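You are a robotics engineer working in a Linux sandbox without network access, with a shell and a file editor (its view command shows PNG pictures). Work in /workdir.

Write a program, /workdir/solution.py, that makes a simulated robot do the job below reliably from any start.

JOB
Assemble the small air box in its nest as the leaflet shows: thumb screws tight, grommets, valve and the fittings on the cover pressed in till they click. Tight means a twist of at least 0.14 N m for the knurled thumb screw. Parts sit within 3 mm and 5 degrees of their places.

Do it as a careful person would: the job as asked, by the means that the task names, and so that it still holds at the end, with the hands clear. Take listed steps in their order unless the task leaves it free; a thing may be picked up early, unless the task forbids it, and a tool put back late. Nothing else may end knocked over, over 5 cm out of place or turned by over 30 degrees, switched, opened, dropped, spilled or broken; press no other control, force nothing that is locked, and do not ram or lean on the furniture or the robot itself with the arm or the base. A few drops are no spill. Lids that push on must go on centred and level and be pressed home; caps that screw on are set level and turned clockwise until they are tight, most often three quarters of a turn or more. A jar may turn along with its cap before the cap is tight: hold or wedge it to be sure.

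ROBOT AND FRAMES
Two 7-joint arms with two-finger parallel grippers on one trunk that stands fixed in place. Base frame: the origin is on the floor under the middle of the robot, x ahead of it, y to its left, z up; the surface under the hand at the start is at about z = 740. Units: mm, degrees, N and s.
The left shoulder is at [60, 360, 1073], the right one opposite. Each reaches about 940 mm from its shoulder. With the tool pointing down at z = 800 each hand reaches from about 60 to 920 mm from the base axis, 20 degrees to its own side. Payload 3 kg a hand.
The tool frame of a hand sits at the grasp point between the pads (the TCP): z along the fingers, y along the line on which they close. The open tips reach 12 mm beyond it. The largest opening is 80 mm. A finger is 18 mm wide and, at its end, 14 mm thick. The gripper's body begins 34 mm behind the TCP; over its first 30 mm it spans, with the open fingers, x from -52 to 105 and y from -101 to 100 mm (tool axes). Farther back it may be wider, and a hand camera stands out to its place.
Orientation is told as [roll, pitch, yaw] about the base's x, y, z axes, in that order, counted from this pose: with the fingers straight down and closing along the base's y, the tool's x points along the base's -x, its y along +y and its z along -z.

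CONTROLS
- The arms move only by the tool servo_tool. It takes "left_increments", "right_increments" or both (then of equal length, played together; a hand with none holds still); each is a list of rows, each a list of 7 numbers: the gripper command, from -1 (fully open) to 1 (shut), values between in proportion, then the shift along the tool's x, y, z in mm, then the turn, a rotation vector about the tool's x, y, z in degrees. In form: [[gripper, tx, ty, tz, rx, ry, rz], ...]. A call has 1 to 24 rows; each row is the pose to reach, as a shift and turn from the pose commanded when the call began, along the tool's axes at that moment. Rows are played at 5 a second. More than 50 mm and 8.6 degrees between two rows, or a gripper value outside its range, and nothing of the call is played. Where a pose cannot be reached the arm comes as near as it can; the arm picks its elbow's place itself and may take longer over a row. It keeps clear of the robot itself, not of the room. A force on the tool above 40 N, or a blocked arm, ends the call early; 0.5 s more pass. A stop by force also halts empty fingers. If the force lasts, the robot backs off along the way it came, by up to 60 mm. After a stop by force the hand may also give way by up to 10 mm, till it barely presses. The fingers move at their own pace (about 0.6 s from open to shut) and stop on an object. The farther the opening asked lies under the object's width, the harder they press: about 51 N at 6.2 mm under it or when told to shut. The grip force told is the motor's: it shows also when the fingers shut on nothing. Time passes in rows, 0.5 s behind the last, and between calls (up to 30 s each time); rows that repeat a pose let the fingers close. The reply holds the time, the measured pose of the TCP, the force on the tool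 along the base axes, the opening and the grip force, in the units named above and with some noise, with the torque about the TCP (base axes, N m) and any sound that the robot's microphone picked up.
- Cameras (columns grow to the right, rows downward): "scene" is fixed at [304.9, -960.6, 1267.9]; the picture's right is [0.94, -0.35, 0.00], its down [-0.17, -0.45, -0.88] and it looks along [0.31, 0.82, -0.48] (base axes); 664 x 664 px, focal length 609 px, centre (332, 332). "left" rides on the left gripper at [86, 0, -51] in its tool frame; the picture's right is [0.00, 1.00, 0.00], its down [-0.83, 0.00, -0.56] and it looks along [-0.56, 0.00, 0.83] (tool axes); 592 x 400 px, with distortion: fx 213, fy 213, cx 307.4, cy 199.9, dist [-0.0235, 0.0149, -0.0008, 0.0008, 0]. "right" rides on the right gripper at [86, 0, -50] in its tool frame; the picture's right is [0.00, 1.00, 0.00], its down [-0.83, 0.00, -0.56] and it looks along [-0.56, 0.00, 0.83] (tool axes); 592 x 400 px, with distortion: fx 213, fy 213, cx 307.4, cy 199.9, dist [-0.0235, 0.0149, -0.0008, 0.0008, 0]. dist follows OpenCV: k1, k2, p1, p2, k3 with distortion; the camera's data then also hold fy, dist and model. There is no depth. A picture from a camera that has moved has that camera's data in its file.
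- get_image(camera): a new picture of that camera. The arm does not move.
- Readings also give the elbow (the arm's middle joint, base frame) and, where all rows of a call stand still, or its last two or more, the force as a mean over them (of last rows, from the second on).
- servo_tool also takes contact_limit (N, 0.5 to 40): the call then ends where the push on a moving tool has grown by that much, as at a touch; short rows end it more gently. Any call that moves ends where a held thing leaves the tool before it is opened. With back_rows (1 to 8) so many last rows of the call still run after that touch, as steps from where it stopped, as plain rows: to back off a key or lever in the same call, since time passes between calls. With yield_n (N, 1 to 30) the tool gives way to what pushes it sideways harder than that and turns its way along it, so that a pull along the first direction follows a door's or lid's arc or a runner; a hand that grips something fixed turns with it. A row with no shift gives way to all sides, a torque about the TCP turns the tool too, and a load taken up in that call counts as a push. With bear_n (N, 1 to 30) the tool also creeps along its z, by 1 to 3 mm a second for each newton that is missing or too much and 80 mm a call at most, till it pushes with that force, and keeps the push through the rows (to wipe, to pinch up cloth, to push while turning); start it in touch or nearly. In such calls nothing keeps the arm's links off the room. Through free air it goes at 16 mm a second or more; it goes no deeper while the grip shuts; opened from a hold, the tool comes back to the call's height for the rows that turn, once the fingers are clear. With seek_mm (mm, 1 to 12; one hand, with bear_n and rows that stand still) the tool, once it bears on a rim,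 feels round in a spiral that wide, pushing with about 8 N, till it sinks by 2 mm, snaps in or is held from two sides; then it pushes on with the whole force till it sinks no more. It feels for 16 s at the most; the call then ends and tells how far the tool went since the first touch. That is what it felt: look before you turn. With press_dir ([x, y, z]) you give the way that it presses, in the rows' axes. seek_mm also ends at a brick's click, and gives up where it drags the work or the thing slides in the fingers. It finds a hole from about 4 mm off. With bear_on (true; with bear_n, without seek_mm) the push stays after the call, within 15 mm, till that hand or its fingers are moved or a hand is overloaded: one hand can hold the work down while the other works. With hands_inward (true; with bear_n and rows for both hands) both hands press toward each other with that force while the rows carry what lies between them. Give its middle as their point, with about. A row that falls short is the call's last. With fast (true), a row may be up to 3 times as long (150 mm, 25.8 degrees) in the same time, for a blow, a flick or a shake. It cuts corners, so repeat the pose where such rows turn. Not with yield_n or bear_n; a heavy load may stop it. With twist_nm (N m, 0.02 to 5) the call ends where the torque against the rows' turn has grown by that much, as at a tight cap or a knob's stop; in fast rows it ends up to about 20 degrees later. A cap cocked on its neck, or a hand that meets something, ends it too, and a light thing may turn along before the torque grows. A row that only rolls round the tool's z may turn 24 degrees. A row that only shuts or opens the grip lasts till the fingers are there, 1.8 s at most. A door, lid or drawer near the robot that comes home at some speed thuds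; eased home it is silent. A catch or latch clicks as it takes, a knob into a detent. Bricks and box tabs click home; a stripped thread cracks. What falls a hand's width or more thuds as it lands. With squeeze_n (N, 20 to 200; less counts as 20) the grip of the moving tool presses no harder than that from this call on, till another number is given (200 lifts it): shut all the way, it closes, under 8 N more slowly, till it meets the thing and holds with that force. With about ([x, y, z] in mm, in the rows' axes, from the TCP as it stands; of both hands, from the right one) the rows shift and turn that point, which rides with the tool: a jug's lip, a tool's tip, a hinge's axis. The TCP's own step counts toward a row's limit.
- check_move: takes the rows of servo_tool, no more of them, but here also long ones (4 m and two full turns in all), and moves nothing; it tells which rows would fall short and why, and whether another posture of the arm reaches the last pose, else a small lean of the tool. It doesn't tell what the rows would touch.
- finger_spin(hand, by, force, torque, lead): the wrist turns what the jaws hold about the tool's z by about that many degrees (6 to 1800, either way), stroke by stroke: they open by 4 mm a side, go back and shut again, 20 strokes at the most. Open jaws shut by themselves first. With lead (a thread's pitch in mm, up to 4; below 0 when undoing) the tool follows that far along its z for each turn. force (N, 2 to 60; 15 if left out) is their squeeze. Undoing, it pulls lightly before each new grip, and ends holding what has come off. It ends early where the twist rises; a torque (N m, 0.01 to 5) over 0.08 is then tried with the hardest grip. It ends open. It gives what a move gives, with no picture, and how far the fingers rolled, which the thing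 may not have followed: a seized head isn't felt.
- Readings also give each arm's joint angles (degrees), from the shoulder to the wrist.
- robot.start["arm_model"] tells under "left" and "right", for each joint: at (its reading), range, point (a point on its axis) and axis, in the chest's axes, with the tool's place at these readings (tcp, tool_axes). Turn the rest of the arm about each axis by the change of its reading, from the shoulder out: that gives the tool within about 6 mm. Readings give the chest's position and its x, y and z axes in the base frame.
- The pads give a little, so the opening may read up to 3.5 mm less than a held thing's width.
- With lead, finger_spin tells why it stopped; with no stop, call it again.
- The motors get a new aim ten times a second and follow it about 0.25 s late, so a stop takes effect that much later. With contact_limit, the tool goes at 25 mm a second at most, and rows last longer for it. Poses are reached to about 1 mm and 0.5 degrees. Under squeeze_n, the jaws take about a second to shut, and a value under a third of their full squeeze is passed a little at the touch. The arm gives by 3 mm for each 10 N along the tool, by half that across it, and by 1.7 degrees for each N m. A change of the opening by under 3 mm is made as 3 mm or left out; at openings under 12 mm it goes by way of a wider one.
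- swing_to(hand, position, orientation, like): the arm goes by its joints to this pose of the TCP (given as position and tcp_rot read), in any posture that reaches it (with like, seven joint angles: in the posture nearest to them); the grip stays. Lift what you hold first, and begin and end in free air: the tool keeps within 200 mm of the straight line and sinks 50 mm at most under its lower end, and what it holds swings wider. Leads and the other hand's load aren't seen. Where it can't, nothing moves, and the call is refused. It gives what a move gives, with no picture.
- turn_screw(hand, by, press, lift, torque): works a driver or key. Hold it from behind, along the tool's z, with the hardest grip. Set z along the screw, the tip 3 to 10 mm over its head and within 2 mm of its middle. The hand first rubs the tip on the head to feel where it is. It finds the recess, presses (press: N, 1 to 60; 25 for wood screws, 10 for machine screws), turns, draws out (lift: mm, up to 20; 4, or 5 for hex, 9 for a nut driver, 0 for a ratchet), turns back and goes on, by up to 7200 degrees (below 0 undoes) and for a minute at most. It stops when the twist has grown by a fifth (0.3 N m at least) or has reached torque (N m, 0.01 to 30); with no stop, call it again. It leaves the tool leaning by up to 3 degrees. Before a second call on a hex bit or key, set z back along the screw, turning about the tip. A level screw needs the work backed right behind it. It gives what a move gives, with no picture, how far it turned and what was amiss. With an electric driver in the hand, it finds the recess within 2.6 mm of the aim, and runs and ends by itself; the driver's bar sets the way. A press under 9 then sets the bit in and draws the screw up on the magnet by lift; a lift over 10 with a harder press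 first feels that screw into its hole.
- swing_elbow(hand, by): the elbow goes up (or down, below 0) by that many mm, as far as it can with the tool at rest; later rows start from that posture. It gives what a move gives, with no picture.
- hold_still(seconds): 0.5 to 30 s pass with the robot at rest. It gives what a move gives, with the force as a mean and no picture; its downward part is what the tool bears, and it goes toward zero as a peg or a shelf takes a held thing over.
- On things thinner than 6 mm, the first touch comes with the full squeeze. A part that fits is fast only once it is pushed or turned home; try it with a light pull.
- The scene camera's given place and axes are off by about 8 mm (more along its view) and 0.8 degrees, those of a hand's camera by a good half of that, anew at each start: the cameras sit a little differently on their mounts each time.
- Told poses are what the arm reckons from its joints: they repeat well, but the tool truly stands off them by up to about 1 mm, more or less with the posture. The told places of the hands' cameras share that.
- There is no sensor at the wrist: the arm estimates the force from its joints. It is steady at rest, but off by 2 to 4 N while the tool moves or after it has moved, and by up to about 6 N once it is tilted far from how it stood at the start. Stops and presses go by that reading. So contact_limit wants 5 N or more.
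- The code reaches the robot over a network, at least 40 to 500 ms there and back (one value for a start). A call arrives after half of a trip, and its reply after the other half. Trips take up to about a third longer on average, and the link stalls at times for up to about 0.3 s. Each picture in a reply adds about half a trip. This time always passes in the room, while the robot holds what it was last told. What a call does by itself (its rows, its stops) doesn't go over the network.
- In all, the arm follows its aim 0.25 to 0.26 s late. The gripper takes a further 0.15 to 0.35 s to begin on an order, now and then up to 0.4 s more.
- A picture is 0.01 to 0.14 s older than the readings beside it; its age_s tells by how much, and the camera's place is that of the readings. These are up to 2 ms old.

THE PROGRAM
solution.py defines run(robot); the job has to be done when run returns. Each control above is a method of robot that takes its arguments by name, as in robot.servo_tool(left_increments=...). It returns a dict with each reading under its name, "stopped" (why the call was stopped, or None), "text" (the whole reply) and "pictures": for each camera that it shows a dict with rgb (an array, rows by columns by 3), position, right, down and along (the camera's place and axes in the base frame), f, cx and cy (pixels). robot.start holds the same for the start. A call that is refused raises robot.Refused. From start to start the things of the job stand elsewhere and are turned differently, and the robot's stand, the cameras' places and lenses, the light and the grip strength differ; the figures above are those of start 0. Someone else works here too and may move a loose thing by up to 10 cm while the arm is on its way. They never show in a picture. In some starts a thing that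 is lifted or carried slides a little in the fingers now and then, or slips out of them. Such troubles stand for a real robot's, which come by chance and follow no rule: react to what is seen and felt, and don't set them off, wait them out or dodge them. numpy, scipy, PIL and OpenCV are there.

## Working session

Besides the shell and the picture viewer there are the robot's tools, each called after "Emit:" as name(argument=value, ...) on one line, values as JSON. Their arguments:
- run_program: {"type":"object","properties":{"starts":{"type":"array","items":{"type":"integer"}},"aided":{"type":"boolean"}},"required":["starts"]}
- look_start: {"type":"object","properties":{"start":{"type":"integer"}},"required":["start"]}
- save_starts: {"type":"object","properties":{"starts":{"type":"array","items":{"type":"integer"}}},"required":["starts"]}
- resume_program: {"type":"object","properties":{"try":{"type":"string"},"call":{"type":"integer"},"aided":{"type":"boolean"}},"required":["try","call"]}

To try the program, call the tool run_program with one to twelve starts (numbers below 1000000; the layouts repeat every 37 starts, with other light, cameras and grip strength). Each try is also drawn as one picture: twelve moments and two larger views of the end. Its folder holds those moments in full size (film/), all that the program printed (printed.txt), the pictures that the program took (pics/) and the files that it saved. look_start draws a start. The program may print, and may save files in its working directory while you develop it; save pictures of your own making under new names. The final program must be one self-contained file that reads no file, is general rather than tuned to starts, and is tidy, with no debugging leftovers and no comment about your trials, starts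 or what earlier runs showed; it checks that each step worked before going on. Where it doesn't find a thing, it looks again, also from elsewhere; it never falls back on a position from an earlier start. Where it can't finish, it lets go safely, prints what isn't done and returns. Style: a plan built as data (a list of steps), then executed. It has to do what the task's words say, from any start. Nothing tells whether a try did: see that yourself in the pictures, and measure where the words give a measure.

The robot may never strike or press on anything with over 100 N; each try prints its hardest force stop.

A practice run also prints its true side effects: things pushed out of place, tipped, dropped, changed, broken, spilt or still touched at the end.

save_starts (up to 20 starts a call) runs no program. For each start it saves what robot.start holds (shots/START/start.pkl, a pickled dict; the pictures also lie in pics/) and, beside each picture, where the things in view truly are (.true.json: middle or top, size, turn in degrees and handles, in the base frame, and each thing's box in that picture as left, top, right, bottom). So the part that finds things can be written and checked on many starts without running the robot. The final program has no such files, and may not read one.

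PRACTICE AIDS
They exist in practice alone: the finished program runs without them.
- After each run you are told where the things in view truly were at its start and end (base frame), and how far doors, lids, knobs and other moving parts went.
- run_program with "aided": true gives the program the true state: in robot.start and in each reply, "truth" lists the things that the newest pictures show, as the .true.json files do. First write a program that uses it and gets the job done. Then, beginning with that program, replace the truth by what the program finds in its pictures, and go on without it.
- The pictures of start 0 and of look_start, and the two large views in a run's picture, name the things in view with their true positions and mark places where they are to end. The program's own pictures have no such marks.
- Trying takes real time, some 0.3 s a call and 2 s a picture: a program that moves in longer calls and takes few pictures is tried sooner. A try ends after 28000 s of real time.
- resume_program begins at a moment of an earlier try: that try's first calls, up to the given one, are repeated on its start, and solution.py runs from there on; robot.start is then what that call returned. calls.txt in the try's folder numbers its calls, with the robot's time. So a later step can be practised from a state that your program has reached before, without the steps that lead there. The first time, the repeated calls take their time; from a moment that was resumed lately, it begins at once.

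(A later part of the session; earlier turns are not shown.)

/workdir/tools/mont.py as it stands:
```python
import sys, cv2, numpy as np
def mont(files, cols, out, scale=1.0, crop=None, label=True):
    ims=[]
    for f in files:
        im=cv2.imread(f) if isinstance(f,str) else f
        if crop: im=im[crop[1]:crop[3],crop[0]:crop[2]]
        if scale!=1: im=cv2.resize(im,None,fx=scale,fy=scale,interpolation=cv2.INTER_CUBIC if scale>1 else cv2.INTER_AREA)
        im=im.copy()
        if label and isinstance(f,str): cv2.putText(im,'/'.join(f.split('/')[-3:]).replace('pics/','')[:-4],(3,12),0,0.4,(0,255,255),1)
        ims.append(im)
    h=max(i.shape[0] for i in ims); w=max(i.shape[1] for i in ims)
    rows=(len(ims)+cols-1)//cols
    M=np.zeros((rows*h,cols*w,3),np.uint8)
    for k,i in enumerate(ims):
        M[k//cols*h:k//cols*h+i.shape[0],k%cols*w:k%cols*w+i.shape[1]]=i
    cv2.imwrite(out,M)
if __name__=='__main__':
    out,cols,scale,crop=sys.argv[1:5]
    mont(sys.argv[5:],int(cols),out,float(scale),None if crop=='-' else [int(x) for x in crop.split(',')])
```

```bash
cd /workdir && cat src/60_plan.py; cat exp/debug.py
```

```text
# ------------------------------------------------------------ planning grasps

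@dataclass(frozen=True)
class Grip:
    """Two faces of a part: their middle, the part's axis that joins them, their distance and half their length."""
    middle: tuple
    axis: str
    width: float
    half: float
    price: float = 0.0


@dataclass(frozen=True)
class Handling:
    """How a kind of part is gripped and set down."""
    grips: tuple
    symmetry: int = 24      # how many turns about its axis look alike
    rests: tuple = (0, 90)  # the tilts at which it may be set down on the table
    rights: float = 8       # how far off such a tilt it may be let go
    squeeze: float = 30
    soft: bool = False
    shaky: float = 0        # the price of standing it on the table, where it may topple
    large: bool = False
    holes: tuple = ()       # where its underside comes to lie when it is stood in a hole of the trays
    rolls: tuple = (0,)     # by how much the jaws may be askew as they close, so that the part tips into line


def waist(z0, z1, width, price=0.0):
    return Grip((0, 0, (z0 + z1) / 2), "y", width, (z1 - z0) / 2, price)


def ends(height, half):
    return Grip((0, 0, height / 2), "z", height, half, 0.8)


HANDLING = {
    "grommet": Handling((waist(10.1, 18, 21.6), waist(0, 10, 13, 0.8), ends(18, 6)), rests=(0, 90, 180), rights=16, soft=True),
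    "bush": Handling((waist(17.1, 25, 13.4), waist(2, 14, 7.2, 0.8), ends(25, 3.5)), rests=(80,), rights=16),
    "valve": Handling((waist(8, 18, 15.5), waist(0, 8, 9.2, 0.8), ends(18, 4.5)), rests=(0, 90, 180), soft=True),
    "baffle": Handling((Grip((0, 0, 18), "x", 11.8, 4), *(Grip((0, s * 32, 16), "x", 2.5, 5, 1.5) for s in SIGNS),
                        *(Grip((s * 4.6, 0, 18), "y", 39.4, 4, 2) for s in SIGNS)),
                       2, (0, 72), 0, shaky=4, holes=((231.8, 137.1, 2),), rolls=(0, -9, 9, -18, 18, -27, 27)),
    "grid": Handling((waist(1, 9, 10.7), *(Grip((s * 42, 0, 5), "y", 10.7, 4, 1.5) for s in SIGNS),
                      *(Grip((0, s * 53.8, 4.6), "y", 3.5, 4, 4) for s in SIGNS),
                      *(Grip((s * 27.9, t * 18, 4.5), "x", 2.5, 3.5, 4) for s in SIGNS for t in SIGNS)),
                     2, (0,), 0, 40, large=True),
    "filter": Handling((waist(23.5, 36, 10.5),), 2, (0,), 0, 40, large=True),
    "cover": Handling((Grip((*TUBE, 48), "x", 44, 9),), 1, (0,), 0, 50, large=True),
    "screw": Handling((waist(32.6, 43, 21.3), waist(16.5, 27, 11, 0.8), ends(43, 2.4)), rests=(75,), rights=16, squeeze=40),
    "bung": Handling((waist(11, 21, 15.7), waist(0, 7, 10.5, 0.8), ends(21, 5)), rests=(0, 98, 180)),
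    "elbow": Handling((waist(13, 27, 15.7), Grip((9, 0, 21.9), "x", 33.7, 5), ends(30.5, 5), Grip((0, 0, 3.5), "x", 10.8, 3.5, 1)),
                      1, (90,), squeeze=40, holes=((254, 185, 4.3), (-24, 142.3, 11.3), (-120, 142.3, 11.3))),
    "sensor": Handling((waist(11.1, 24.1, 18.1), Grip((7, 0, 18.8), "x", 40, 4.3), ends(24.1, 4.3)), 1, (0, 90), squeeze=40),
    "straightener": Handling((waist(14, 26, 11.9), waist(0, 13.5, 39.2, 0.8))),
    "cap": Handling((waist(12.8, 26.2, 41.3), waist(2, 12, 55.1, 1.5)), rests=(0, 109)),
}
OPENINGS = ((14, 0), (8, 0.4), (4.5, 1.5))      # how much wider than the part the jaws may open, and at what price

@functools.cache
def grasps_of(kind):
    """The ways to grip a part: tool poses in its frame, widths, and prices for how poorly the pads lie on it."""
    handling, found = HANDLING[kind], []
    for grip in handling.grips:
        closing, boxes = {"x": turn(Z, 90), "y": np.eye(3), "z": turn(X, 90)}[grip.axis], finger_boxes(grip.width + 1)
        skin = SHAPES[kind].skin - grip.middle
        skin = skin[(abs(skin @ closing[:, 1]) > grip.width / 2) & (np.linalg.norm(skin, axis=1) < 65)]
        leans = np.arange(-180, 180, 15 if grip.price else 7.5)
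        leans = leans[abs(leans) < (5 if grip.axis == "z" and handling.symmetry > 2 else 50 if handling.large else 181)]
        flips = (0, 180) if handling.symmetry == 1 or grip.axis == "z" else (0,)
        offsets = (0, -2.5, 2.5, -5, 5) + (-7.5, 7.5) * (kind == "baffle")
        for flip, lean, x, z in itertools.product(flips, leans, offsets, (5.5, 7.5, 9.5, 11.5)):
            R = closing @ turn(Z, flip) @ turn(Y, lean) @ DOWN
            line = np.linspace(-grip.half, grip.half, 21)[:, None] * (closing[:, 2] @ R) + (x, 0, z)
            on_pad = np.mean((abs(line[:, 0]) < 9) & (line[:, 2] < TIP))
            points = (skin @ R + (x, 0, z))[:, None]
            if on_pad * grip.half > 1.6 and not np.all((points > boxes[:, 0] - 0.3) & (points < boxes[:, 1] + 0.3), -1).any():
                found.append((frame(grip.middle - R @ (x, 0, z), R), grip.width,
                              grip.price + 3 * (1 - on_pad) ** 2 + 0.2 * (x / 5) ** 2 + 0.02 * z))
    return tuple(map(np.array, zip(*found)))


@dataclass(eq=False)
class Site:
    """Where a part is, or is to go, and for each arm and grasp the price, pose and opening with which it is held there."""
    thing: Thing
    grasps: tuple
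    prices: np.ndarray
    tools: np.ndarray
    openings: np.ndarray
    pinched: bool = False   # the hold is not on two faces, so the part may turn in it
    seat: object = None     # the seat that it is in, if it is in one


def stance_prices(tools, room, sore):
    """For each arm, the price of tool poses: for leaning, for being near its limits, and for having failed before."""
    lean, roll = angle(tools[:, :3, 2], -Z), angle(tools[:, :3, 1], Z) - 90
    failed = sum(np.all(abs(tools - tool)[:, :3] < (0.3, 0.3, 0.3, 20), (1, 2)) for tool in sore)
    return np.where(room > 0, 0.6 * (lean / 45) ** 2 + (roll / 22) ** 2 + 3 * failed + 2.5 * (1 - room / 24).clip(0) ** 2, np.inf)


def site(thing, arms, relief, sore=(), choice=None, slack=0, price=0.0, rolls=(0,)):
    """Works out a site for a choice of grasps, or for all. The hand may lean off a grasp by up to the slack, and roll."""
    choice = choice or grasps_of(thing.kind)
    (grasps, widths, _), symmetry, pose = choice, HANDLING[thing.kind].symmetry, thing.pose
    if symmetry > 2:
        level = (Y if abs(tilt(pose) - 90) > 82 else np.cross(Z, pose[:3, 2])) @ pose[:3, :3]
        pose = pose @ flat(0, 0, 0, np.degrees(np.arctan2(-level[0], level[1])))
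    held = (pose @ frame(R=turn(Z, np.arange(symmetry) * 360 / symmetry)))[:, None] @ grasps
    k, held, relief = np.nonzero(held[..., 2, 2] < 0)[1], held[held[..., 2, 2] < 0], relief.near(thing.middle, [thing])
    found = Site(thing, choice, np.full((len(arms), len(grasps)), np.inf), np.zeros((len(arms), len(grasps), 4, 4)),
                 np.zeros((len(arms), len(grasps))))
    for off, roll in itertools.product(range(-slack, slack + 1, 8), rolls):
        tools = held @ twisted(np.eye(4), turn(Y, off) @ turn(X, roll), 8 * Z)
        i = np.flatnonzero((angle(tools[:, :3, 2], -Z) < 84) & (abs(angle(tools[:, :3, 1], Z) - 90) < 40))
        i = i[relief.spare(tools[i], BODY[::11], 0) > 0]
        room = np.array([arm.chain.leeway(tools[i]) for arm in arms])
        i, room = i[room.max(0) > 0], room[:, room.max(0) > 0]
        tools, fingers, openings = tools[i], np.full(len(i), np.inf), np.zeros(len(i))
        body = price + abs(off) / 11 + abs(roll) / 11 + relief.crowding(tools, BODY, BODY_GRADES)
        for width, (wider, extra) in itertools.product(set(widths), OPENINGS):
            j, opening = np.flatnonzero((widths[k[i]] == width) & (body < np.inf) & (fingers > extra)), max(width + wider, 12)
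            tried = extra + relief.crowding(tools[j], finger_points(opening), FINGER_GRADES)
            j, tried = j[tried < fingers[j]], tried[tried < fingers[j]]
            fingers[j], openings[j] = tried, opening
        for a, prices in enumerate(body + fingers + stance_prices(tools, room, sore)):
            j = np.argsort(prices)
            j = j[np.unique(k[i][j], return_index=True)[1]]
            j = j[prices[j] < found.prices[a, k[i][j]]]
            found.prices[a, k[i][j]], found.tools[a, k[i][j]], found.openings[a, k[i][j]] = prices[j], tools[j], openings[j]
    return found


def pad_contacts(points):
    """For sets of points in the tool frame: their least and greatest y between the pads, and a price for a poor hold."""
    x, y, z = np.moveaxis(points, -1, 0)
    inside, ends, centres, price = np.minimum(9 - abs(x), np.minimum(TIP - z, z + 6)), [], [], 0
    for sign in (-1, 1):
        outer, pad, core = (np.where(inside > margin, sign * y, -99) for margin in (-1.2, 0, 1.8))
        weights = np.exp((pad - pad.max(1, keepdims=True)) / 0.6)
        ends.append(sign * pad.max(1))
        centres.append(np.c_[np.sum(weights * x, 1), np.sum(weights * z, 1)] / weights.sum(1, keepdims=True))
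        slope, depth = (outer.max(1) - core.max(1)) / 3, np.max(inside * (weights > 0.25), 1)
        price += 4 * slope ** 2 + 0.1 * (6.5 - depth).clip(0) ** 2
    width = ends[1] - ends[0]
    askew = np.linalg.norm(centres[1] - centres[0], axis=1) / np.maximum(width, 1)
    return *ends, np.minimum(price + 5 * askew ** 2, 60) + 3 * (6.5 - width).clip(0, 9)


def pinch(thing, arms, bare, sore, random):
    """A site for a part in a tight spot, with one hold: the best that a random search over the hand's poses finds."""
    def crowding(relief, poses, points, grades):
        prices = relief.crowding(poses, points, grades)
        prices[prices == np.inf] = 14 - relief.spare(poses[prices == np.inf], points[::3], grades[-1][0]).clip(-30, 0) / 2
        return prices

    def jaws(relief, tools, openings, grades):
        return np.max([crowding(relief, shifted(T, openings[:, None] / 2 * T[:, :3, 1]), finger, grades)
                       for T in (tools, tools @ flat(0, 0, 0, 180))], 0)

    def rate(genes):
        """A gene: yaw, lean and roll, a point near the fingertips, how far off centre the part is, and the play."""
        R = turn(Z, genes[:, 0]) @ turn(Y, genes[:, 1]) @ turn(X, genes[:, 2]) @ DOWN
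        tcp = genes[:, 3:6] - 8 * R[:, :, 2]
        low, high, hold = pad_contacts((skin - tcp[:, None].astype("f4")) @ R.astype("f4"))
        tools = frame(tcp + ((low + high) / 2 + genes[:, 6])[:, None] * R[:, :, 1], R)
        widths, play = (high - low).clip(0), genes[:, 7].clip(3, 14)
        openings = (widths + play + 2 * abs(genes[:, 6])).clip(12, 80)
        hold += (np.linalg.norm(genes[:, 3:6] - thing.middle, axis=1) / 18 - 1).clip(0)
        prices = hold + 0.3 * abs(genes[:, 6]) + 1.5 * ((14 - play) / 9.5) ** 3 + crowding(relief, tools, BODY, BODY_GRADES) \
            + jaws(relief, tools, openings, FINGER_GRADES) + 0.5 * jaws(bare, tools, widths, FINGER_GRADES[2:])
        room = np.array([arm.chain.leeway(tools) for arm in arms])
        return prices + stance_prices(tools, room.clip(0.01), sore) + (room <= 0) * (14 - room / 5), tools, widths, openings

    skin, finger = thing.skin.astype("f4"), finger_points(0)[finger_points(0)[:, 1] >= 0]
    bare, relief = bare.near(thing.middle), bare.near(thing.middle, [thing])
    genes = np.c_[random.uniform((0, -45, -35), (360, 70, 35), (3000, 3)), random.choice(skin, 3000), np.tile((0, 6), (3000, 1))]
    prices = np.concatenate([rate(batch)[0].min(0) for batch in np.split(genes, 6)])
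    for count in np.geomspace(250, 8, 24).astype(int):      # each of the best goes on to the best of its offspring
        genes, prices = genes[np.argsort(prices)[:count]], np.sort(prices)[:count]
        scales = random.choice((0.25, 0.6, 1.5), (500 // count, count, 1)) * (8, 6, 5, 1.8, 1.8, 1.8, 0.5, 2)
        brood = genes + scales * random.normal(size=scales.shape)
        tried = np.vstack([prices, rate(brood.reshape(-1, 8))[0].min(0).reshape(-1, count)])
        genes, prices = np.vstack([genes[None], brood])[tried.argmin(0), np.arange(count)], tried.min(0)
    best = genes[[np.argmin(prices)]]
    prices, tools, widths, openings = rate(best)
    grasps = inverse(thing.pose) @ tools @ frame(-best[0, 6] * Y)
    return Site(thing, (grasps, widths, np.zeros(1)), np.where(prices < 14, prices, np.inf),
                np.array([tools] * len(arms)), np.array([openings] * len(arms)), True)


def stroke(thing, arms, bare, sore, random):
    """An arm, a tool pose and a shift that draw a part to where it is easier to grip, with the shut fingertips on its top."""
    def rate(tools):
        return bare.crowding(tools, BODY, BODY_GRADES) + bare.crowding(tools, finger_points(0), FINGER_GRADES) \
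            + stance_prices(tools, np.array([arm.chain.leeway(tools) for arm in arms]), sore)

    def drawback(shift):
        end, trail = thing.at(shifted(thing.pose, shift)), skin + shift * np.linspace(0.1, 1, 10)[:, None, None]
        blocked = np.mean(bare.at(trail) > trail[..., 2] + 1.5)
        reach = max(arm.chain.solve(frame(end.middle[None], DOWN))[1][0] for arm in arms)
        return 30 * blocked - min(reach, 20) / 20 + sum(np.mean(bare.at(end.skin, d) > skin[:, 2].min() + 3) for d in (10, 25, 50)) \
            + (min(site(end, arms, bare).prices.min(), 12) if blocked < 0.15 else 12)

    bare, own, skin, top = bare.near(thing.middle, reach=430), Relief([thing]), thing.skin, thing.skin[:, 2].max()
    points = random.choice(skin[skin[:, 2] > top - 3], 100) + random.uniform(-8, 8, (100, 3))
    tools = np.concatenate([fingertips(point, (0, -15, 15, -30, 30, 45, 58)) for point in points])
    tools = shifted(tools, -own.spare(tools, finger_points(0), 0)[:, None] * Z)
    own.heights[own.heights < top - 3] = 0
    tools = tools[own.spare(tools, finger_points(0), 0) < 0.3]
    aside = np.linalg.norm((tools[:, :3, 3] + TIP * tools[:, :3, 2] - thing.middle)[:, :2], axis=1) / 8
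    shifts = np.array([d * turn(Z, a) @ X for d in (30, 60, 90) for a in range(0, 360, 20)])
    drawbacks, found = np.array([drawback(shift) for shift in shifts]), [(np.inf,)]
    drawbacks[drawbacks > drawback(0 * X) - 0.3] = np.inf
    for k in np.argsort(rate(tools).min(0) + aside)[:40]:
        prices = rate(shifted(tools[k], shifts * np.linspace(0, 1, 4)[:, None, None]).reshape(-1, 4, 4))
        prices = 0.5 * prices.reshape(len(arms), 4, -1).max(1) + aside[k] + drawbacks
        arm, shift = np.unravel_index(np.argmin(prices), prices.shape)
        found.append((prices[arm, shift], arms[arm], tools[k], shifts[shift]))
    return min(found, key=lambda entry: entry[0])[1:]


@dataclass(eq=False)
class Move:
    """A part carried from one site to another with one grasp."""
    start: Site
    end: Site

    def __post_init__(self):
        prices = self.start.prices + self.end.prices + self.start.grasps[2]
        self.arm, k = np.unravel_index(np.argmin(prices), prices.shape)
        self.price, self.grasp, self.width = prices[self.arm, k], self.start.grasps[0][k], self.start.grasps[1][k]
        self.effort = self.start.prices[self.arm, k] + self.start.grasps[2][k]
        self.take, self.opening, self.give = self.start.tools[self.arm, k], self.start.openings[self.arm, k], self.end.tools[self.arm, k]


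def free_spots(kind, arms, relief, box, rounds):
    """Places on the table with much room around them: in easy reach of both arms if there is such a place, and of each."""
    points = lattice(box, [TABLE], 20).reshape(-1, 3).astype(float)
    room = np.sum([relief.at(points, within) == TABLE for within in range(20, 141, 20)], 0) * 20.0
    reach = np.array([arm.chain.solve(frame(points + 20 * Z, DOWN))[1] for arm in arms]).clip(-20, 30)
    room[room < 0.6 * SHAPES[kind].radius + 10] = -np.inf
    for weights in ((3, 3), (4, 0.5), (0.5, 4)) * rounds:
        if room.max() > 0:
            spot = points[np.argmax(room + weights @ reach)]
            room[np.linalg.norm(points - spot, axis=1) < 90] = -np.inf
            yield spot


def resting(kind, spot, as_it_is=None):
    """The poses in which a part may be set down on a spot, with prices. It may also be let go as it is turned, a little above."""
    shape, handling = SHAPES[kind], HANDLING[kind]
    ways = [(turn(Y if handling.symmetry == 2 else X, side * lean), 0)
            for lean in handling.rests for side in SIGNS[:1 + (handling.symmetry == 1 and lean > 0)]]
    for lying, drop in ways + [(as_it_is, drop) for drop in (1, 6, 12) if as_it_is is not None]:
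        for yaw in [0] if handling.symmetry > 2 and abs(lying[2, 2]) > 0.9999 else range(0, 360, 30):
            R = turn(Z, yaw) @ lying
            pose = frame(spot - R @ shape.middle * (1, 1, 0) + Z * (drop - np.min(shape.skin @ R[2])), R)
            yield Thing(kind, shape, pose), handling.shaky * (lying[2, 2] > 0.9) + 2 * bool(drop) + drop / 3


def cheapest_way(starts, ends, stops=(), toll=2.0):
    """The cheapest chain of moves from one of the starts to one of the ends, by way of stops at a toll each.
    A stop is a pair of sites: for setting the part down, and for taking it up again."""
    def price(way):
        return sum(move.price + toll for move in way)

    ways, found = {start: [] for start in starts}, []
    for _ in range(3):
        found += [way + [Move(here, end)] for here, way in ways.items() for end in ends]
        ways = {up: min((way + [Move(here, down)] for here, way in ways.items()), key=price) for down, up in stops}
    return min((way for way in found if price(way) < np.inf), key=price, default=None)

# ======================= development only =======================
import pickle,time,os,resource,sys
np.set_printoptions(precision=1,suppress=True,linewidth=200)
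SEIS=os.path.exists('/workdir/SEIS')
CAP=4500
LOG=open('log.txt','w'); ST=dict(call=0,job=None,views=[],step=-1)
def log(*a):
    j=ST['job']; t=max(x.reply['t'] for x in j.arms) if j else 0
    print(f'[{ST["call"]} {t:.0f}s]',*a,file=LOG,flush=True)
class Counting:
    def __init__(s,r): s.r=r; s.start=r.start; s.Refused=r.Refused
    def __getattr__(s,n):
        def f(**k):
            ST['call']+=1; r=getattr(s.r,n)(**k)
            if n.startswith('swing'): log('     ',n)
            if r.get('heard'): log('     heard',r['heard'])
            if r.get('stopped') and 'changed by as much' not in r['stopped']: log('     stopped:',r['stopped'][:200])
            for key in r:
                if 'out of reach' in key and n!='swing_elbow': log('     ',key,r[key],r.get(key.split()[0]+'_joint angles'))
            for side in ('left','right'):
                q=r.get(side+'_joint angles')
                if q is not None and (abs(q[2])>90)!=ST.get(side,False): ST[side]=abs(q[2])>90; log('      posture',side,q)
            return r
        return f
def loc(p): return place(inverse(ST['job'].the('housing').pose),p)
def dT(T):
    R=T[:3,:3]; l=angle(R[:,2],-Z); return f"{'u' if R[2,0]>0 else 'd'}{l:.0f}"+(f"r{abs(angle(R[:,1],Z)-90):.0f}" if abs(R[2,1])>.1 else '')+f"y{heading(T@frame(R=DOWN)):.0f}"
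def dt(t): return f'{t.kind}{t.middle} t{tilt(t.pose):.0f} s{t.score:.2f}'
def wrap(cls,name,before=None,after=None):
    f=getattr(cls,name)
    @functools.wraps(f)
    def g(*a,**k):
        c=before(*a,**k) if before else None
        r=f(*a,**k)
        if after: after(c,r,*a,**k)
        return r
    setattr(cls,name,g)
def _look(c,v,arm):
    j=ST['job']; v.call=ST['call']
    ST['views'].append(dict(call=ST['call'],side=arm.side,tool=arm.told,opening=arm.opening,mount=(arm.rig.mount,arm.rig.offset),who=sys._getframe(2).f_code.co_name,
        things=[(t.kind,t.pose.astype('f4')) for t in j.things],held=arm.held and (arm.held.kind,arm.held.pose)))
    with open('looks.pkl','ab') as f: pickle.dump(ST['views'].pop(),f)
wrap(Arm,'look',after=_look)
wrap(Arm,'feel',after=lambda c,r,arm,T,*a:log(f'    feel {r:.1f} z{arm.pose[2,3]:.1f} xy{(arm.pose-T)[:2,3]}','touch' if arm.trouble else ''))
wrap(Arm,'bear',lambda arm,*a,**k:arm.pose,lambda c,r,arm,*a,**k:log(f'    bear{a[:2]}{k or ""} d{(arm.pose-c)[:3,3]} z{arm.pose[2,3]:.1f} F{arm.force}'))
wrap(Arm,'read',after=lambda c,r,arm,rep:(setattr(arm,'force',np.array(rep[arm.side+'_force'])),'fingers rolled' in rep and log('    spin',rep['fingers rolled'],f'z{arm.pose[2,3]:.1f}','other',rep[('left' if arm.side=='right' else 'right')+'_force'])))
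wrap(Bench,'take_stock',lambda j,*a:list(j.things),lambda c,r,j,v,*a:log(f'  stock({len(v)} views):',*[dt(t) for t in j.things if t not in c],'| missing',[k for k in j.wanted if j.missing(k)]))
wrap(Bench,'look_over',lambda j,box,*a:log('  look over',np.round(box)))
wrap(Bench,'measured',after=lambda c,r,j,t,v:log('  measured',dt(r),'local',loc(r.middle),'moved %.1f %.0f'%(np.linalg.norm(r.middle-t.middle),angle(r.pose[:3,2],t.pose[:3,2])),f'(was s{t.score:.2f})'))
wrap(Bench,'examine',after=lambda c,r,j,arm,t:r or log('  REFUTED',dt(t)))
wrap(Bench,'sighted',after=lambda c,r,j,t,v:(t.kind in('housing','cover','nest') or len(v)==1) and log(f'    sighted {t.kind} {(r.pose-t.pose)[:3,3]} {heading(r.pose)-heading(t.pose):.1f} s{r.score:.2f} n{len(v)}' if r is not t else f'    sighted {t.kind} FAILED'))
wrap(Job,'way',after=lambda c,r,j,*a:log('  way',r and ' > '.join(f'{"LR"[m.arm]}{"*"*m.start.pinched} w{m.width:.0f}/{m.opening:.0f} {dT(m.take)}-{dT(m.give)} t{tilt(m.end.thing.pose):.0f}{"H"*bool(m.end.seat)} ({m.effort:.1f}/{m.price:.1f})' for m in r)))
wrap(Job,'check_load',lambda j,arm,v:arm.held,lambda c,r,j,arm,v:log(f'    load {arm.held.middle-c.middle} {rotvec(arm.held.pose[:3,:3]@c.pose[:3,:3].T)}',f's{arm.held.score:.2f}' if arm.held is not c else 'NOFIT',f'w{arm.opening} gf{arm.grip_force}'))
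wrap(Job,'grip',after=lambda c,r,arm,k,w:log(f'    grip {bool(r)} w{arm.opening}/{w:.1f} gf{arm.grip_force}')); Job.grip=staticmethod(Job.grip)
wrap(Job,'insert',lambda j,arm,s,b=None:log('  insert'))
wrap(Job,'set_down',lambda j,*a:log('  set_down'))
wrap(Job,'release',after=lambda c,r,j,*a:log('  released at',loc(r.pose[:3,3]),'tilt %.1f'%tilt(r.pose)))
wrap(Job,'lies_in',after=lambda c,r,j,t,s:sys._getframe(2).f_code.co_name=='locate' and log('  seat',t.kind,(inverse(j.seated(s).pose)@t.pose)[:3,3],'tilt %.1f yaw %.2f'%(tilt(t.pose),(heading(inverse(j.seated(s).pose)@t.pose)+90)%180-90)))
_stroke=stroke
def stroke(t,*a):
    r=_stroke(t,*a); log('  stroke',r and (r[0].side,dT(r[1]),r[1][:3,3]-t.middle,r[2])); return r
wrap(Arm,'unwind',lambda a:log('  unwind',a.joints))
wrap(Job,'has_slid',after=lambda c,r,j,a:r and log('  SLID'))
wrap(Job,'uncage',lambda j,t:j.caged(t) and log('  CAGED'))
wrap(Job,'stance',after=lambda c,r,j,*a:log('  stance',r[0].side,r[1] is not None and dT(r[1])))
def _play(c,r,arm,poses,*a,**k):
    if sys._getframe(2).f_code.co_name=='drag': log('    dragged',(arm.pose-c)[:3,3],arm.force,arm.trouble[:40])
    if sys._getframe(2).f_code.co_name=='<listcomp>' or sys._getframe(2).f_code.co_name=='squash': log(f'      squash {arm.asked:.1f} w{arm.opening} gf{arm.grip_force}')
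    if sys._getframe(2).f_code.co_name=='tighten': log(f'    turn {heading(c)-heading(arm.pose):.0f} tz{-arm.torque[2]:.2f} gf{arm.grip_force}')
wrap(Arm,'play',lambda arm,*a,**k:arm.pose,_play)
wrap(Arm,'jaws',after=lambda c,r,arm,o,**k:sys._getframe(2).f_code.co_name=='tighten' and log(f'    jaws {o} tz{-arm.torque[2]:.2f}'))
def seis(tag):
    if not ST.get('aided'): return
    p=ST['job'].arms[0].robot.get_image(camera='scene'); t=p['truth']; t=t['things'] if isinstance(t,dict) else t
    ST['job'].heard.note(p)
    H=ST['job'].the('housing').pose
    f=lambda n,g:' '.join(g(x,place(inverse(H),np.array(x['centre'],float))) for x in sorted(t,key=lambda x:x['centre']) if n in x['name'] and np.linalg.norm((np.array(x['centre'])-H[:3,3])[:2])<135)
    log('      truth',tag,'bu',f('bush',lambda x,p:f"z{x['centre'][2]:.0f}y{x['yaw']:.0f}"),'gr',f('grommet',lambda x,p:f"{x['centre'][2]:.0f}"),'sc',f('screw',lambda x,p:"%.0f,%.0f,%.0f"%tuple(x['centre'])+f"t{x.get('tilt')}"),'co',f('cover',lambda x,p:"%.0f,%.0f,%.0f"%tuple(x['centre'])),'ho',f('housing',lambda x,p:"%.0f,%.0f"%tuple(x['centre'][:2])))
wrap(Arm,'twirl',after=lambda c,r,arm,T:log(f'    twirl {r:.1f}'))
wrap(Job,'insert',after=lambda *a:GROUP or seis('insert'))
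_print=print
def print(*a,**k):
    if 'file' not in k: log('!!',*a)
    _print(*a,**k)
SEATS=list(dict.fromkeys(s.seat for s in PLAN if s.seat))
_judged=judged
def judged(*a):
    r=_judged(*a)
    if sys._getframe(1).f_code.co_name=='inspect': log('  inspected',dt(r),loc(r.pose[:3,3]))
    return r
try: START=int(os.getcwd().split('start')[-1])
except ValueError: START=0
GROUP={9:'A',8:'B',7:'C'}.get(START//100000)      # stress runs: parts are dropped on purpose
KINDS={'A':('grommet','bush','baffle','valve'),'B':('grid','filter','cover','screw','bung','elbow','sensor','straightener','cap'),'C':('baffle','valve','grid','filter','cover','straightener','cap')}.get(GROUP)
NAME={'grid':'grid','filter':'filter','cap':'cap'}
RNG=np.random.default_rng(START)
def truth_of(kind):
    if not ST.get('aided'): return
    p=ST['job'].arms[0].robot.get_image(camera='scene'); t=p['truth']; t=t['things'] if isinstance(t,dict) else t
    log('      TRUTH',*[f"{x['name']}{loc(np.array(x['centre'],float)).round()}t{x.get('tilt')}" for x in t if kind in x['name']])
if GROUP:
    CAP=2300; ATTEMPTS=5; _follow=Arm.follow
    def follow(arm,poses,opening=None):
        if arm.held and ST.get('drop')==arm.held.kind and sys._getframe(1).f_code.co_name=='go':
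            ST['drop']=None; k=min(int(RNG.uniform(0.1,1.25)*len(poses)),len(poses)); poses=poses+poses[-1:]*3; w=arm.opening+10
            arm.play(poses[:max(k-6,1)]); rows=arm.rows(poses[max(k-6,1):k+3])
            for r in rows[arm.side+'_increments'][-3:]: r[0]=1-w/40
            arm.read(arm.robot.servo_tool(**rows)); arm.jaws(w); log('  DROPPED',arm.held.kind,'at',loc(place(arm.pose,arm.held.middle)),f'{k}/{len(poses)-3}'); truth_of(arm.held.kind)
            raise Lost('dropped on purpose')
        return _follow(arm,poses,opening)
    Arm.follow=follow
def state(j):
    ix=j.things.index
    return dict(things=[(t.kind,t.pose,t.score) for t in j.things],seats=[(SEATS.index(s),ix(t),0) for s,t in j.fitted.items()],mounts=[(a.rig.mount,a.rig.offset) for a in j.arms],sore=j.sore,last=j.last_seen,call=ST['call'],start=ST['start'],done=[PLAN.index(s) for s in j.done],heard=dict(vars(j.heard)))
def restore(j,d):
    j.things=[Thing(k,SHAPES[k],T,s) for k,T,s in d['things'] for k in [k.replace('trays','nest')]]; j.fitted={SEATS[s]:j.things[t] for s,t,a in d['seats']}; j.last_seen=d['last']; j.done={PLAN[m] for n in d['done'] for m in ([n] if n<14 or int(RESUME[0][:3])>42 else {14:[14,15,16,17],15:[18,19,20,21]}.get(n,[n+6]))}
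    isinstance(d['heard'],dict) and vars(j.heard).update(d['heard']); j.pressed={s.seat for s in j.done if s.action is Job.press}
    for a,m in zip(j.arms,d['mounts']): a.rig.mount,a.rig.offset=m
def run(robot):
    d=RESUME and pickle.load(open(f'/workdir/runs/{RESUME[0]}/state{RESUME[1]}.pkl','rb'))
    if d: robot.start={**d['start'],**robot.start}; ST['call']=d['call']
    ST['start']={k:v for k,v in robot.start.items() if k not in('pictures','truth')}
    job=Job(Counting(robot),Counter(s.seat.kind for s in PLAN if s.action is Job.fit_part)); ST['job']=job; tries=job.tries
    if d: restore(job,d)
    ST['aided']='truth' in robot.start or SEIS
    if GROUP: job.done|={s for s in PLAN if s.seat and (s.seat.kind not in KINDS or s.action in(Job.start_screw,Job.tighten,Job.inspect) or s.seat in SCREWS[2:])}; dropped=set()
    while (to_do:=[s for s in PLAN if s not in job.done]) and tries[to_do[0]]<ATTEMPTS:
        step=to_do[0]; n=PLAN.index(step)
        if n>=STOP or job.arms[0].reply['t']>CAP or job.arms[1].reply['t']>CAP or os.path.exists('stop') or os.path.exists('../stop'): break
        if n and not os.path.exists(f'state{n}.pkl'): job.arms[0].play([job.arms[0].pose]); pickle.dump(state(job),open(f'state{n}.pkl','wb'))
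        if GROUP and step.action is Job.fit_part and step not in dropped:
            dropped.add(step); ST['drop']=step.seat.kind if RNG.random()<(1 if step.seat.kind=='baffle' else 0.6) else None
        log(f'STEP {n} {step.action.__name__} {step.seat.kind if step.seat else ""} try {tries[step]+1} cpu {time.process_time():.0f}'); attempt(job,step)
        if GROUP and step.seat and step not in job.done and tries[step]>=ATTEMPTS and step.seat is not COVER:
            log('!! GIVEN UP',step); truth_of(step.seat.kind); job.done|={s for s in PLAN if s.seat and s.seat.lines_up(step.seat) and s.seat.kind not in LARGE or s is step}
        if n>1 and not GROUP and step.action not in (Job.inspect,Job.locate_base): seis('')
        if n==0: log('leaflet',[(loc(t.pose[:3,3]),round(t.score,2)) for t in job.things if t.kind=='leaflet'],'mounts',*[(a.rig.mount[:3,3],rotvec(a.rig.mount[:3,:3]),a.rig.offset) for a in job.arms])
    if to_do: attempt(job,PLAN[-1])
    print(f'FAILED at {n}' if to_do else 'DONE',f't={job.arms[1].reply["t"]:.0f} cpu={time.process_time():.0f} mem={resource.getrusage(0).ru_maxrss/1e3:.0f}')
```

```bash
cd /workdir && cat src/20_shape.py; cat tools/looks.py tools/held.py tools/L.sh; cat tools/small.py
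```

```text
# -------------------------------------------------------------------- shapes

class Piece:
    """A convex body between two polygons. It hides and blocks if solid, and shows edges if drawn."""

    def __init__(self, low, high, at=(0, 0), T=np.eye(4), solid=True, drawn=True, hole=False, colour=None):
        self.low, self.high = place(T, low + (*at, 0)), place(T, high + (*at, 0))
        self.solid, self.drawn, self.hole, self.colour = solid and not hole, drawn, hole, colour
        self.up = T[:3, 2]
        self.sides = unit(np.cross(np.roll(self.low, -1, 0) - self.low, self.high - self.low))
        self.normals = np.vstack([self.sides, self.up, -self.up])
        self.offsets = np.sum(self.normals * np.vstack([self.low, self.high[0], self.low[0]]), 1)

    def depth(self, points):
        return np.min(self.offsets - points @ self.normals.T, axis=1)

    def wire(self):
        """The corners, and points along the long edges."""
        edges = self.edges(30)
        return np.vstack([self.low, self.high, edges[edges[:, -1] > 20, :3]])

    def edges(self, step):
        """Rows of point, tangent, the two faces' normals and the length that each stands for."""
        up = np.broadcast_to(self.up, self.low.shape)
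        sets = [(self.high, np.roll(self.high, -1, 0), up, up if self.hole else self.sides)]
        if not self.hole:
            sets += [(self.low, np.roll(self.low, -1, 0), -up, self.sides),
                     (self.low, self.high, np.roll(self.sides, 1, 0), self.sides)]
        a, b, n1, n2 = map(np.vstack, zip(*sets))
        length = np.linalg.norm(b - a, axis=1)
        count = np.maximum(1, (length / step + 0.43).astype(int))
        i = np.repeat(np.arange(len(a)), count)
        t = np.concatenate([(np.arange(n) + 0.5) / n for n in count])[:, None]
        return np.c_[a[i] + (b - a)[i] * t, unit(b - a)[i], n1[i], n2[i], (length / count)[i]]

    def surface(self, step):
        """Rows of point and normal, spread over the faces."""
        def spread(a, b, count):
            return a + (b - a) * np.linspace(0, 1, count)[:, None, None]

        def count(a, b):
            return int(np.linalg.norm(a - b, axis=-1).max() / step) + 2

        rows = []
        for i, normal in enumerate(self.sides):
            a, b = np.array([self.low[i], self.high[i]]), np.array([self.low[i - len(self.low) + 1],
                                                                     self.high[i - len(self.low) + 1]])
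            rims = spread(a, b, count(a, b))[:-1]
            rows.append((spread(rims[:, 0], rims[:, 1], count(*a)), normal))
        rims = np.vstack([wall[[0, -1]].transpose(1, 0, 2) for wall, _ in rows])
        for rim, normal in ((rims[:, 0], -self.up), (rims[:, 1], self.up)):
            rows.append((spread(rim, rim.mean(0), count(rim, rim.mean(0))), normal))
        rows = np.vstack([np.c_[p.reshape(-1, 3), np.tile(n, (p.size // 3, 1))] for p, n in rows])
        cells = np.c_[np.round(rows[:, :3] / (0.8 * step)), np.round(rows[:, 3:] @ self.up)]
        return rows[np.sort(np.unique(cells, axis=0, return_index=True)[1])]


def rod(z0, z1, d0, d1=None, sides=24, **options):
    """A cylinder or cone, by its heights and diameters."""
    a = (np.arange(sides) + 0.5) * 2 * np.pi / sides
    ring = np.c_[np.cos(a), np.sin(a), 0 * a] / (1 + np.cos(np.pi / sides))
    return Piece(ring * d0 + z0 * Z, ring * (d1 or d0) + z1 * Z, **options)


def slab(z0, z1, lx, ly, corner=0.0, taper=0.0, **options):
    """A block, by its heights and sides; its corners may be round and its top smaller."""
    def outline(less, z):
        points = []
        for k, sign in enumerate(((1, 1), (-1, 1), (-1, -1), (1, -1))):
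            for a in np.radians(90 * k + np.linspace(0, 90, 5 if corner else 1)):
                middle = np.multiply(sign, (lx / 2 - corner - less, ly / 2 - corner - less))
                points.append((middle[0] + corner * np.cos(a), middle[1] + corner * np.sin(a), z))
        return np.array(points)
    return Piece(outline(0, z0), outline(taper, z1), **options)


def bore(z, d, deep=30, **options):
    return rod(z - deep, z, d, hole=True, **options)


def window(z, lx, ly, corner=0.0, deep=1, **options):
    return slab(z - deep, z, lx, ly, corner, hole=True, **options)


def lathe(*steps):
    """Rods stacked along z; each step is (height of its top, diameter[, top diameter])."""
    return [rod(z0, *step) for z0, step in zip([0] + [s[0] for s in steps], steps)]


ALONG_X = frame(R=turn(Y, 90))          # lays a piece's z along x; its "at" is then (-z, y)


class Shape:
    """A rigid thing: samples of its edges and its surface, and the planes that bound it."""

    def __init__(self, pieces, step=2.0):
        self.solids, self.holes = [p for p in pieces if p.solid], [p for p in pieces if p.hole]
        self.normals = np.vstack([p.normals for p in self.solids])
        self.offsets = np.concatenate([p.offsets for p in self.solids])
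        self.firsts = np.cumsum([0] + [len(p.offsets) for p in self.solids[:-1]])
        drawn = [(p, p.edges(step)) for p in pieces if p.drawn]
        rows = np.vstack([e for _, e in drawn])
        holes = np.concatenate([[p.hole] * len(e) for p, e in drawn])
        keep = self.depth(rows[:, :3] + 0.2 * unit(rows[:, 6:9] + rows[:, 9:12])) < 0
        for a, b in ((6, 9), (9, 6)):       # where pieces join flush there is no edge
            keep &= holes | (self.depth(rows[:, :3] + 0.4 * rows[:, a:a + 3] - 0.1 * rows[:, b:b + 3]) < 0) \
                | (np.sum(rows[:, 6:9] * rows[:, 9:12], 1) > 0.8)
        self.points, self.tangents, self.face1, self.face2, self.lengths = np.split(rows[keep], [3, 6, 9, 12], 1)
        self.lengths = self.lengths[:, 0]
        self.sharp = holes[keep] | (np.sum(self.face1 * self.face2, 1) < 0.8)
        faces = [(p, p.surface(max(step, 2.5))) for p in self.solids]
        rows = np.vstack([s for _, s in faces])
        outer = self.depth(rows[:, :3] + 0.3 * rows[:, 3:]) < 0
        self.skin, self.skin_normals = rows[outer, :3], rows[outer, 3:]
        self.skin_colours = np.array([p.colour or "" for p, s in faces for _ in s])[outer]
        self.middle = (self.skin.min(0) + self.skin.max(0)) / 2
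        self.radius = np.linalg.norm(self.skin - self.middle, axis=1).max()

    def depth(self, points):
        """How far points lie inside the shape (below 0: outside)."""
        return np.max([p.depth(points) for p in self.solids], axis=0)

    def blocks(self, points, deeper):
        """Which points lie that deep in the shape, and not in one of its holes."""
        inside = self.depth(points) > deeper
        for hole in self.holes:
            inside[inside] = hole.depth(points[inside]) < -deeper
        return inside

    def hides(self, points, eye, slack=0.3):
        """Which points the shape hides from the eye (both in the shape's frame)."""
        if not len(points):
            return np.zeros(0, bool)
        normals, room = self.normals.astype("f4"), (self.offsets - slack - self.normals @ eye).astype("f4")
        closing = (points - eye).astype("f4") @ normals.T
        t = room / np.where(np.abs(closing) < 1e-6, np.float32(1e-6), closing)
        enter = np.maximum.reduceat(np.where(closing <= -1e-6, t, np.float32(0)), self.firsts, axis=1)
        leave = np.minimum.reduceat(np.where(closing > -1e-6, t, np.float32(1)), self.firsts, axis=1)
        return np.any(enter < leave, axis=1)

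    def outline(self, eye):
        """The edge samples that the eye sees, and which of them are on the silhouette."""
        sight = eye - self.points
        front1, front2 = np.sum(self.face1 * sight, 1) > 0, np.sum(self.face2 * sight, 1) > 0
        i = np.flatnonzero((front1 != front2) | (self.sharp & front1))
        i = i[~self.hides(self.points[i], eye)]
        return i, (front1 != front2)[i]

from dev import *
import json
def looks(run):
    d=sorted(glob.glob(f'/workdir/runs/{run}*'))[0]; out=[]
    with open(d+'/looks.pkl','rb') as f:
        while True:
            try: x=pickle.load(f)
            except EOFError: break
            x['dir']=d; out.append(x)
    P=sorted((p for p in glob.glob(d+'/pics/*.png') if re.search(r'/\d+_(left|right).png',p) and '/000_' not in p),key=lambda p:int(p.split('/')[-1].split('_')[0]))
    for x,p in zip(out,P[max(len(P)-len(out),0):] if len(P)>len(out)+1 else P): x['png']=p
    return out
def view_of(x,mount=None):
    p=x['png']; j=json.load(open(p[:-4]+'.json')); j['rgb']=cv2.imread(p)[...,::-1].copy()
    v=View(j,rig_of(x['mount']) if mount is None else mount,x['tool'],x['opening']); v.call=x['call']; v.who=x['who']; v.side=x['side']
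    if 'told' in x: v.told=x['told']
    return v
def things_of(x): return [Thing(k,SHAPES[k],T.astype(float),1) for k,T in x['things'] for k in [k.replace('trays','nest')]]
def held_of(x): return x['held'] and Thing(x['held'][0],SHAPES[x['held'][0]],shifted(x['tool'],rig_of(x['mount']).offset)@x['held'][1])
def dT(T):
    R=T[:3,:3]; l=angle(R[:,2],-Z); return f"{'u' if R[2,0]>0 else 'd'}{l:.0f}"+(f"r{abs(angle(R[:,1],Z)-90):.0f}" if abs(R[2,1])>.1 else '')+f"y{heading(T@frame(R=DOWN)):.0f}"
def dway(r): return r and ' > '.join(f'{"LR"[m.arm]}{"*"*m.start.pinched} w{m.width:.0f}/{m.opening:.0f} {dT(m.take)}-{dT(m.give)} t{tilt(m.end.thing.pose):.0f}{"H"*bool(m.end.seat)} ({m.effort:.1f}/{m.price:.1f})' for m in r)
def fake_job(start,things):
    j=Job(SimpleNamespace(start=start),Counter(s.seat.kind for s in PLAN if s.action is Job.fit_part)); j.things=things; return j
def job_at(run,call):
    x=[x for x in looks(run) if x['call']<=call][-1]; return fake_job(pickle.load(open(sorted(glob.glob(x['dir']+'/state*.pkl'))[0],'rb'))['start'],things_of(x))
def dsite(s):
    p=(s.prices+s.grasps[2]).min(0); out={}
    for k in np.argsort(p):
        if p[k]<np.inf: G=s.grasps[0][k]; out.setdefault((round(s.grasps[1][k]),round(np.degrees(np.arctan2(G[2,0],-G[2,2])))),round(p[k],1))
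    return ' '.join(f'w{w}a{a}:{v}' for (w,a),v in sorted(out.items()))
from looks import *
# held.py RUN:CALL .. : the held part with and without its model (as fitted on that picture)
ims=[]
for a in sys.argv[1:]:
    run,c=a.split(':'); A=looks(run); x=[x for x in A if x['call']>=int(c) and x['held']][0]; nx=[y for y in A if y['call']>x['call']][0]; v=view_of(x); h=held_of(x)
    if nx['held']: h=Thing(h.kind,h.shape,shifted(x['tool'],rig_of(x['mount']).offset)@nx['held'][1])
    im=[overlay(v,[],focus=h,size=260,pad=1.8,gain=1.5),overlay(v,[h],focus=h,size=260,pad=1.8,gain=1.5)]
    cv2.putText(im[0],f"{run[-3:]} {x['call']} w{x['opening']}",(2,14),0,0.5,(0,255,255),1); ims.append(np.vstack(im))
mont(ims,6,'v/b.png',1)
L () 
{ 
    awk -v a=$2 -v b=$3 '{c=substr($1,2)+0; if(c>=a&&c<=b) print}' runs/$1/log.txt | grep -av swing_elbow | cut -c1-${4:-170}
}
import sys,os; sys.path.insert(0,'/workdir/tools')
from dev import *
by=pickle.load(open('v/truth_all.pkl','rb')); TAG=os.environ.get('TAG','new')
KIND={'water baffle':'baffle','brass bush':'bush','flow straightener':'straightener','mounting grommet':'grommet','knurled thumb screw':'screw','drain valve':'valve','blanking bung':'bung','air temperature sensor':'sensor','breather elbow':'elbow'}
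WANT={**{k:1 for k in SMALL},'grommet':3,'bush':3,'screw':4}
np.set_printoptions(precision=0)
for s in map(int,sys.argv[1:]):
    V,M,W=survey(s); W+=[Thing('room',SHAPES['room'],W[0].pose),find_leaflet(V,W[0].pose)]; t0=time.process_time()
    H=W[0].pose[:3,3]; F=find_small(WANT,V,W,(H[0]-290,H[0]+380,H[1]-590,H[1]+500)); out=[]
    for n,k in KIND.items():
        for s2,t in by[n]:
            if s2!=s: continue
            c=[f for f in F if f.kind==k]; f=min(c,key=lambda f:np.linalg.norm(f.middle-t['centre']),default=None)
            d=np.linalg.norm(f.middle-t['centre']) if f else 99
            if d>8: out.append(f"MISS {k}{t['centre']}t{t['tilt']}")
            elif d>4 or abs(tilt(f.pose)-t['tilt'])>12: out.append(f"off {k}{t['centre']} d{d:.0f} t{tilt(f.pose):.0f}/{t['tilt']} {f.score:.2f}")
    for k in WANT:
        if sum(f.kind==k for f in F)<WANT[k]: out.append('short '+k)
    print(s,'%.0fs'%(time.process_time()-t0),'min %.2f mean %.3f'%(min(f.score for f in F),np.mean([f.score for f in F])),*[f'{f.kind}{place(inverse(W[0].pose),f.middle)}{f.score:.2f}' for f in F if f.score<.38],'|',' | '.join(out),flush=True)
    pickle.dump([(t.kind,t.pose,t.score) for t in F],open(f'v/small_{TAG}{s}.pkl','wb'))
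```

```bash
cd /workdir && cat tools/at.py tools/dev.py | head -80; export OMP_NUM_THREADS=1; python3 tools/at.py 074_start177 612 641 518,-159,775 45 8
```

```text
from looks import *
# at.py RUN C0 C1 x,y,z [half] [n] : crops round a point from the pictures of calls C0..C1
run,c0,c1=sys.argv[1],int(sys.argv[2]),int(sys.argv[3]); p=np.array([float(a) for a in sys.argv[4].split(',')]); half=float(sys.argv[5]) if len(sys.argv)>5 else 35; n=int(sys.argv[6]) if len(sys.argv)>6 else 8
V=[view_of(x) for x in looks(run) if c0<=x['call']<=c1]
V=sorted(sorted([v for v in V if v.shows(p[None]).all()],key=lambda v:np.linalg.norm(v.eye-p))[:n],key=lambda v:v.call); out=[]
for v in V:
    u=v.project(p[None])[0]; k=160/(half*213/np.linalg.norm(v.eye-p))
    im=cv2.warpAffine((255*(v.rgb[...,::-1]/255.)**(1/1.5)).astype('u1'),np.array([[k,0,160-k*u[0]],[0,k,160-k*u[1]]]),(320,320),flags=cv2.INTER_CUBIC)
    cv2.putText(im,f"{v.call} {np.linalg.norm(v.eye-p):.0f}",(2,14),0,0.5,(0,255,255),1); out.append(im)
mont(out,4,'v/b.png',1)
import sys,pickle,glob,time,re; sys.path.insert(0,'/workdir/tools')
from mont import mont
for _f in sorted(glob.glob('/workdir/'+__import__('os').environ.get('SRC','src')+'/[1-8]*.py')): exec(compile(open(_f).read(),_f,'exec'))
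np.set_printoptions(precision=2,suppress=True,linewidth=170)
def load_views(path,mounts=None):
    mounts=mounts or {'left':Rig(),'right':Rig()}; out=[]
    for d in pickle.load(open(path,'rb')):
        v=View(d,mounts[d['side']],frame(d['p'],d['Rt']),d['w']); v.tag=d['tag']; v.side=d['side']; v.raw=d; out.append(v)
    return out,mounts
def overlay(view,things,others=(),focus=None,size=300,pad=1.35,gain=1.0,s=None):
    t=focus or things[0]; uv=view.project(t.skin); uv=uv.clip([0,0],view.rgb.shape[1::-1]); c=(uv.min(0)+uv.max(0))/2; h=max(np.ptp(uv,axis=0).max()/2*pad,12)
    if s: c=np.array(view.rgb.shape[1::-1])/2; k=s; sz=(int(2*c[0]*s),int(2*c[1]*s))
    else: k=size/2/h; sz=(size,size)
    M=np.array([[k,0,sz[0]/2-k*c[0]],[0,k,sz[1]/2-k*c[1]]])
    im=cv2.warpAffine((255*(view.rgb[...,::-1]/255.)**(1/gain)).astype('u1'),M,sz,flags=cv2.INTER_CUBIC)
    for t in things:
        i,w=seen_edges(t,view,[o for o in list(others)+list(things) if o is not t])
        for p in view.project(place(t.pose,t.shape.points[i]))@M[:,:2].T+M[:,2]:
            cv2.circle(im,tuple(np.round(p*8).astype(int)),7,(255,0,255) if t.kind in('elbow',) else (0,255,0),-1,cv2.LINE_AA,3)
    return im
def near_views(t,views,k=8,dmax=260):
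    l=[(np.linalg.norm(v.eye-t.middle),n) for n,v in enumerate(views) if v.shows(t.skin[::7]).mean()>(0.8 if t.shape.radius<45 else 0.4)]
    return [views[n] for d,n in sorted(l)[:k] if d<dmax]
class D:
    def __init__(s,d): s.__dict__.update(d)
def refine(models,reaches=(4,3,3,2,2,1.5,1.5),mounts=(),pr=1.0,quiet=False):
    """models: list of (make,P,fixed,step,[(thing,views,stiff,others)]). Optimises dimensions, poses and (optionally) mounts."""
    from scipy.spatial import cKDTree
    for reach in reaches:
        prior=[]; blocks=[]
        for make,P,fixed,step,inst in models:
            keys=[k for k in P if k not in fixed]
            raw=lambda P:np.vstack([p.edges(step) for p in make(D(P)) if p.drawn])
            sh=Shape(make(D(P)),step); r0=raw(P); idx=cKDTree(r0[:,:12]).query(np.c_[sh.points,sh.tangents,sh.face1,sh.face2])[1]; dP=[]
            for k in keys:
                for e in (1e-5,-1e-5):
                    r=raw({**P,k:P[k]+e})
                    if len(r)==len(r0): break
                dP.append((r[idx,:3]-r0[idx,:3])/e if len(r)==len(r0) else 0*sh.points)
            dP=np.stack(dP,-1) if keys else np.zeros((len(idx),3,0))
            k0=len(prior); prior+=[pr]*len(keys); ii=[]
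            for t,vs,s,o in inst: t.shape=sh; ii.append(len(prior)); prior+=list(s)
            blocks.append((keys,dP,k0,ii))
        m0=len(prior); prior+=([.5]*3+[20.]*3)*len(mounts); prior=np.array(prior); rows=[]
        for (make,P,fixed,step,inst),(keys,dP,k0,ii) in zip(models,blocks):
            for (t,vs,_,oth),n in zip(inst,ii):
                for v in vs:
                    i,w=seen_edges(t,v,oth)
                    if len(i)<6: continue
                    pts,sl,off,st=match_edges(t,v,i,reach); J=np.zeros((len(i),len(prior)),'f4'); J[:,n:n+6]=motion_rows(pts,sl,t.middle)
                    J[:,k0:k0+len(keys)]=np.einsum('ni,nik->nk',sl@t.pose[:3,:3],dP[i])
                    for j,m in enumerate(mounts):
                        if v.mount is m: J[:,m0+6*j:m0+6*j+6]=-motion_rows(place(inverse(v.pose),pts),sl@v.pose[:3,:3],0)
                    rows.append((J,off,w*st))
        J,off,w=map(np.concatenate,zip(*rows)); x=robust_solve(J,off,w,max(.7*reach,1),prior)
        for (make,P,fixed,step,inst),(keys,dP,k0,ii) in zip(models,blocks):
            for (t,_,_,_),n in zip(inst,ii): t.pose=nudged(t.pose,x[n:n+6],t.middle)
            for k,d in zip(keys,x[k0:]): P[k]+=d
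        for j,m in enumerate(mounts): m[:]=m@nudged(np.eye(4),x[m0+6*j:m0+6*j+6],np.zeros(3))
    for make,P,fixed,step,inst in models:
        sh=Shape(make(D(P)),step)
        for t,vs,s,o in inst: t.shape=sh; t.score=fit(t,vs,o,(1.5,),s).score
        if quiet: continue
        print(inst[0][0].kind,' '.join(f'{k}={v:.1f}' for k,v in P.items()))
        for t,_,_,_ in inst: print('   ',t.pose[:3,3],'mid',t.middle,'yaw %.1f tilt %.1f score %.2f'%(heading(t.pose),tilt(t.pose),t.score))
    for m in mounts: print('mount',m[:3,3],rotvec(m[:3,:3]))
    print('median off %.2f'%np.median(abs(off[w>0.3])))
def mk(kind,make,P,pose,step=1.5): return Thing(kind,Shape(make(D(P)),step),pose)
def survey_path(s):
    return sorted(p[:-9]+'views.pkl' for p in glob.glob(f'/workdir/runs/*_start{s}/start.pkl'))[0]
```

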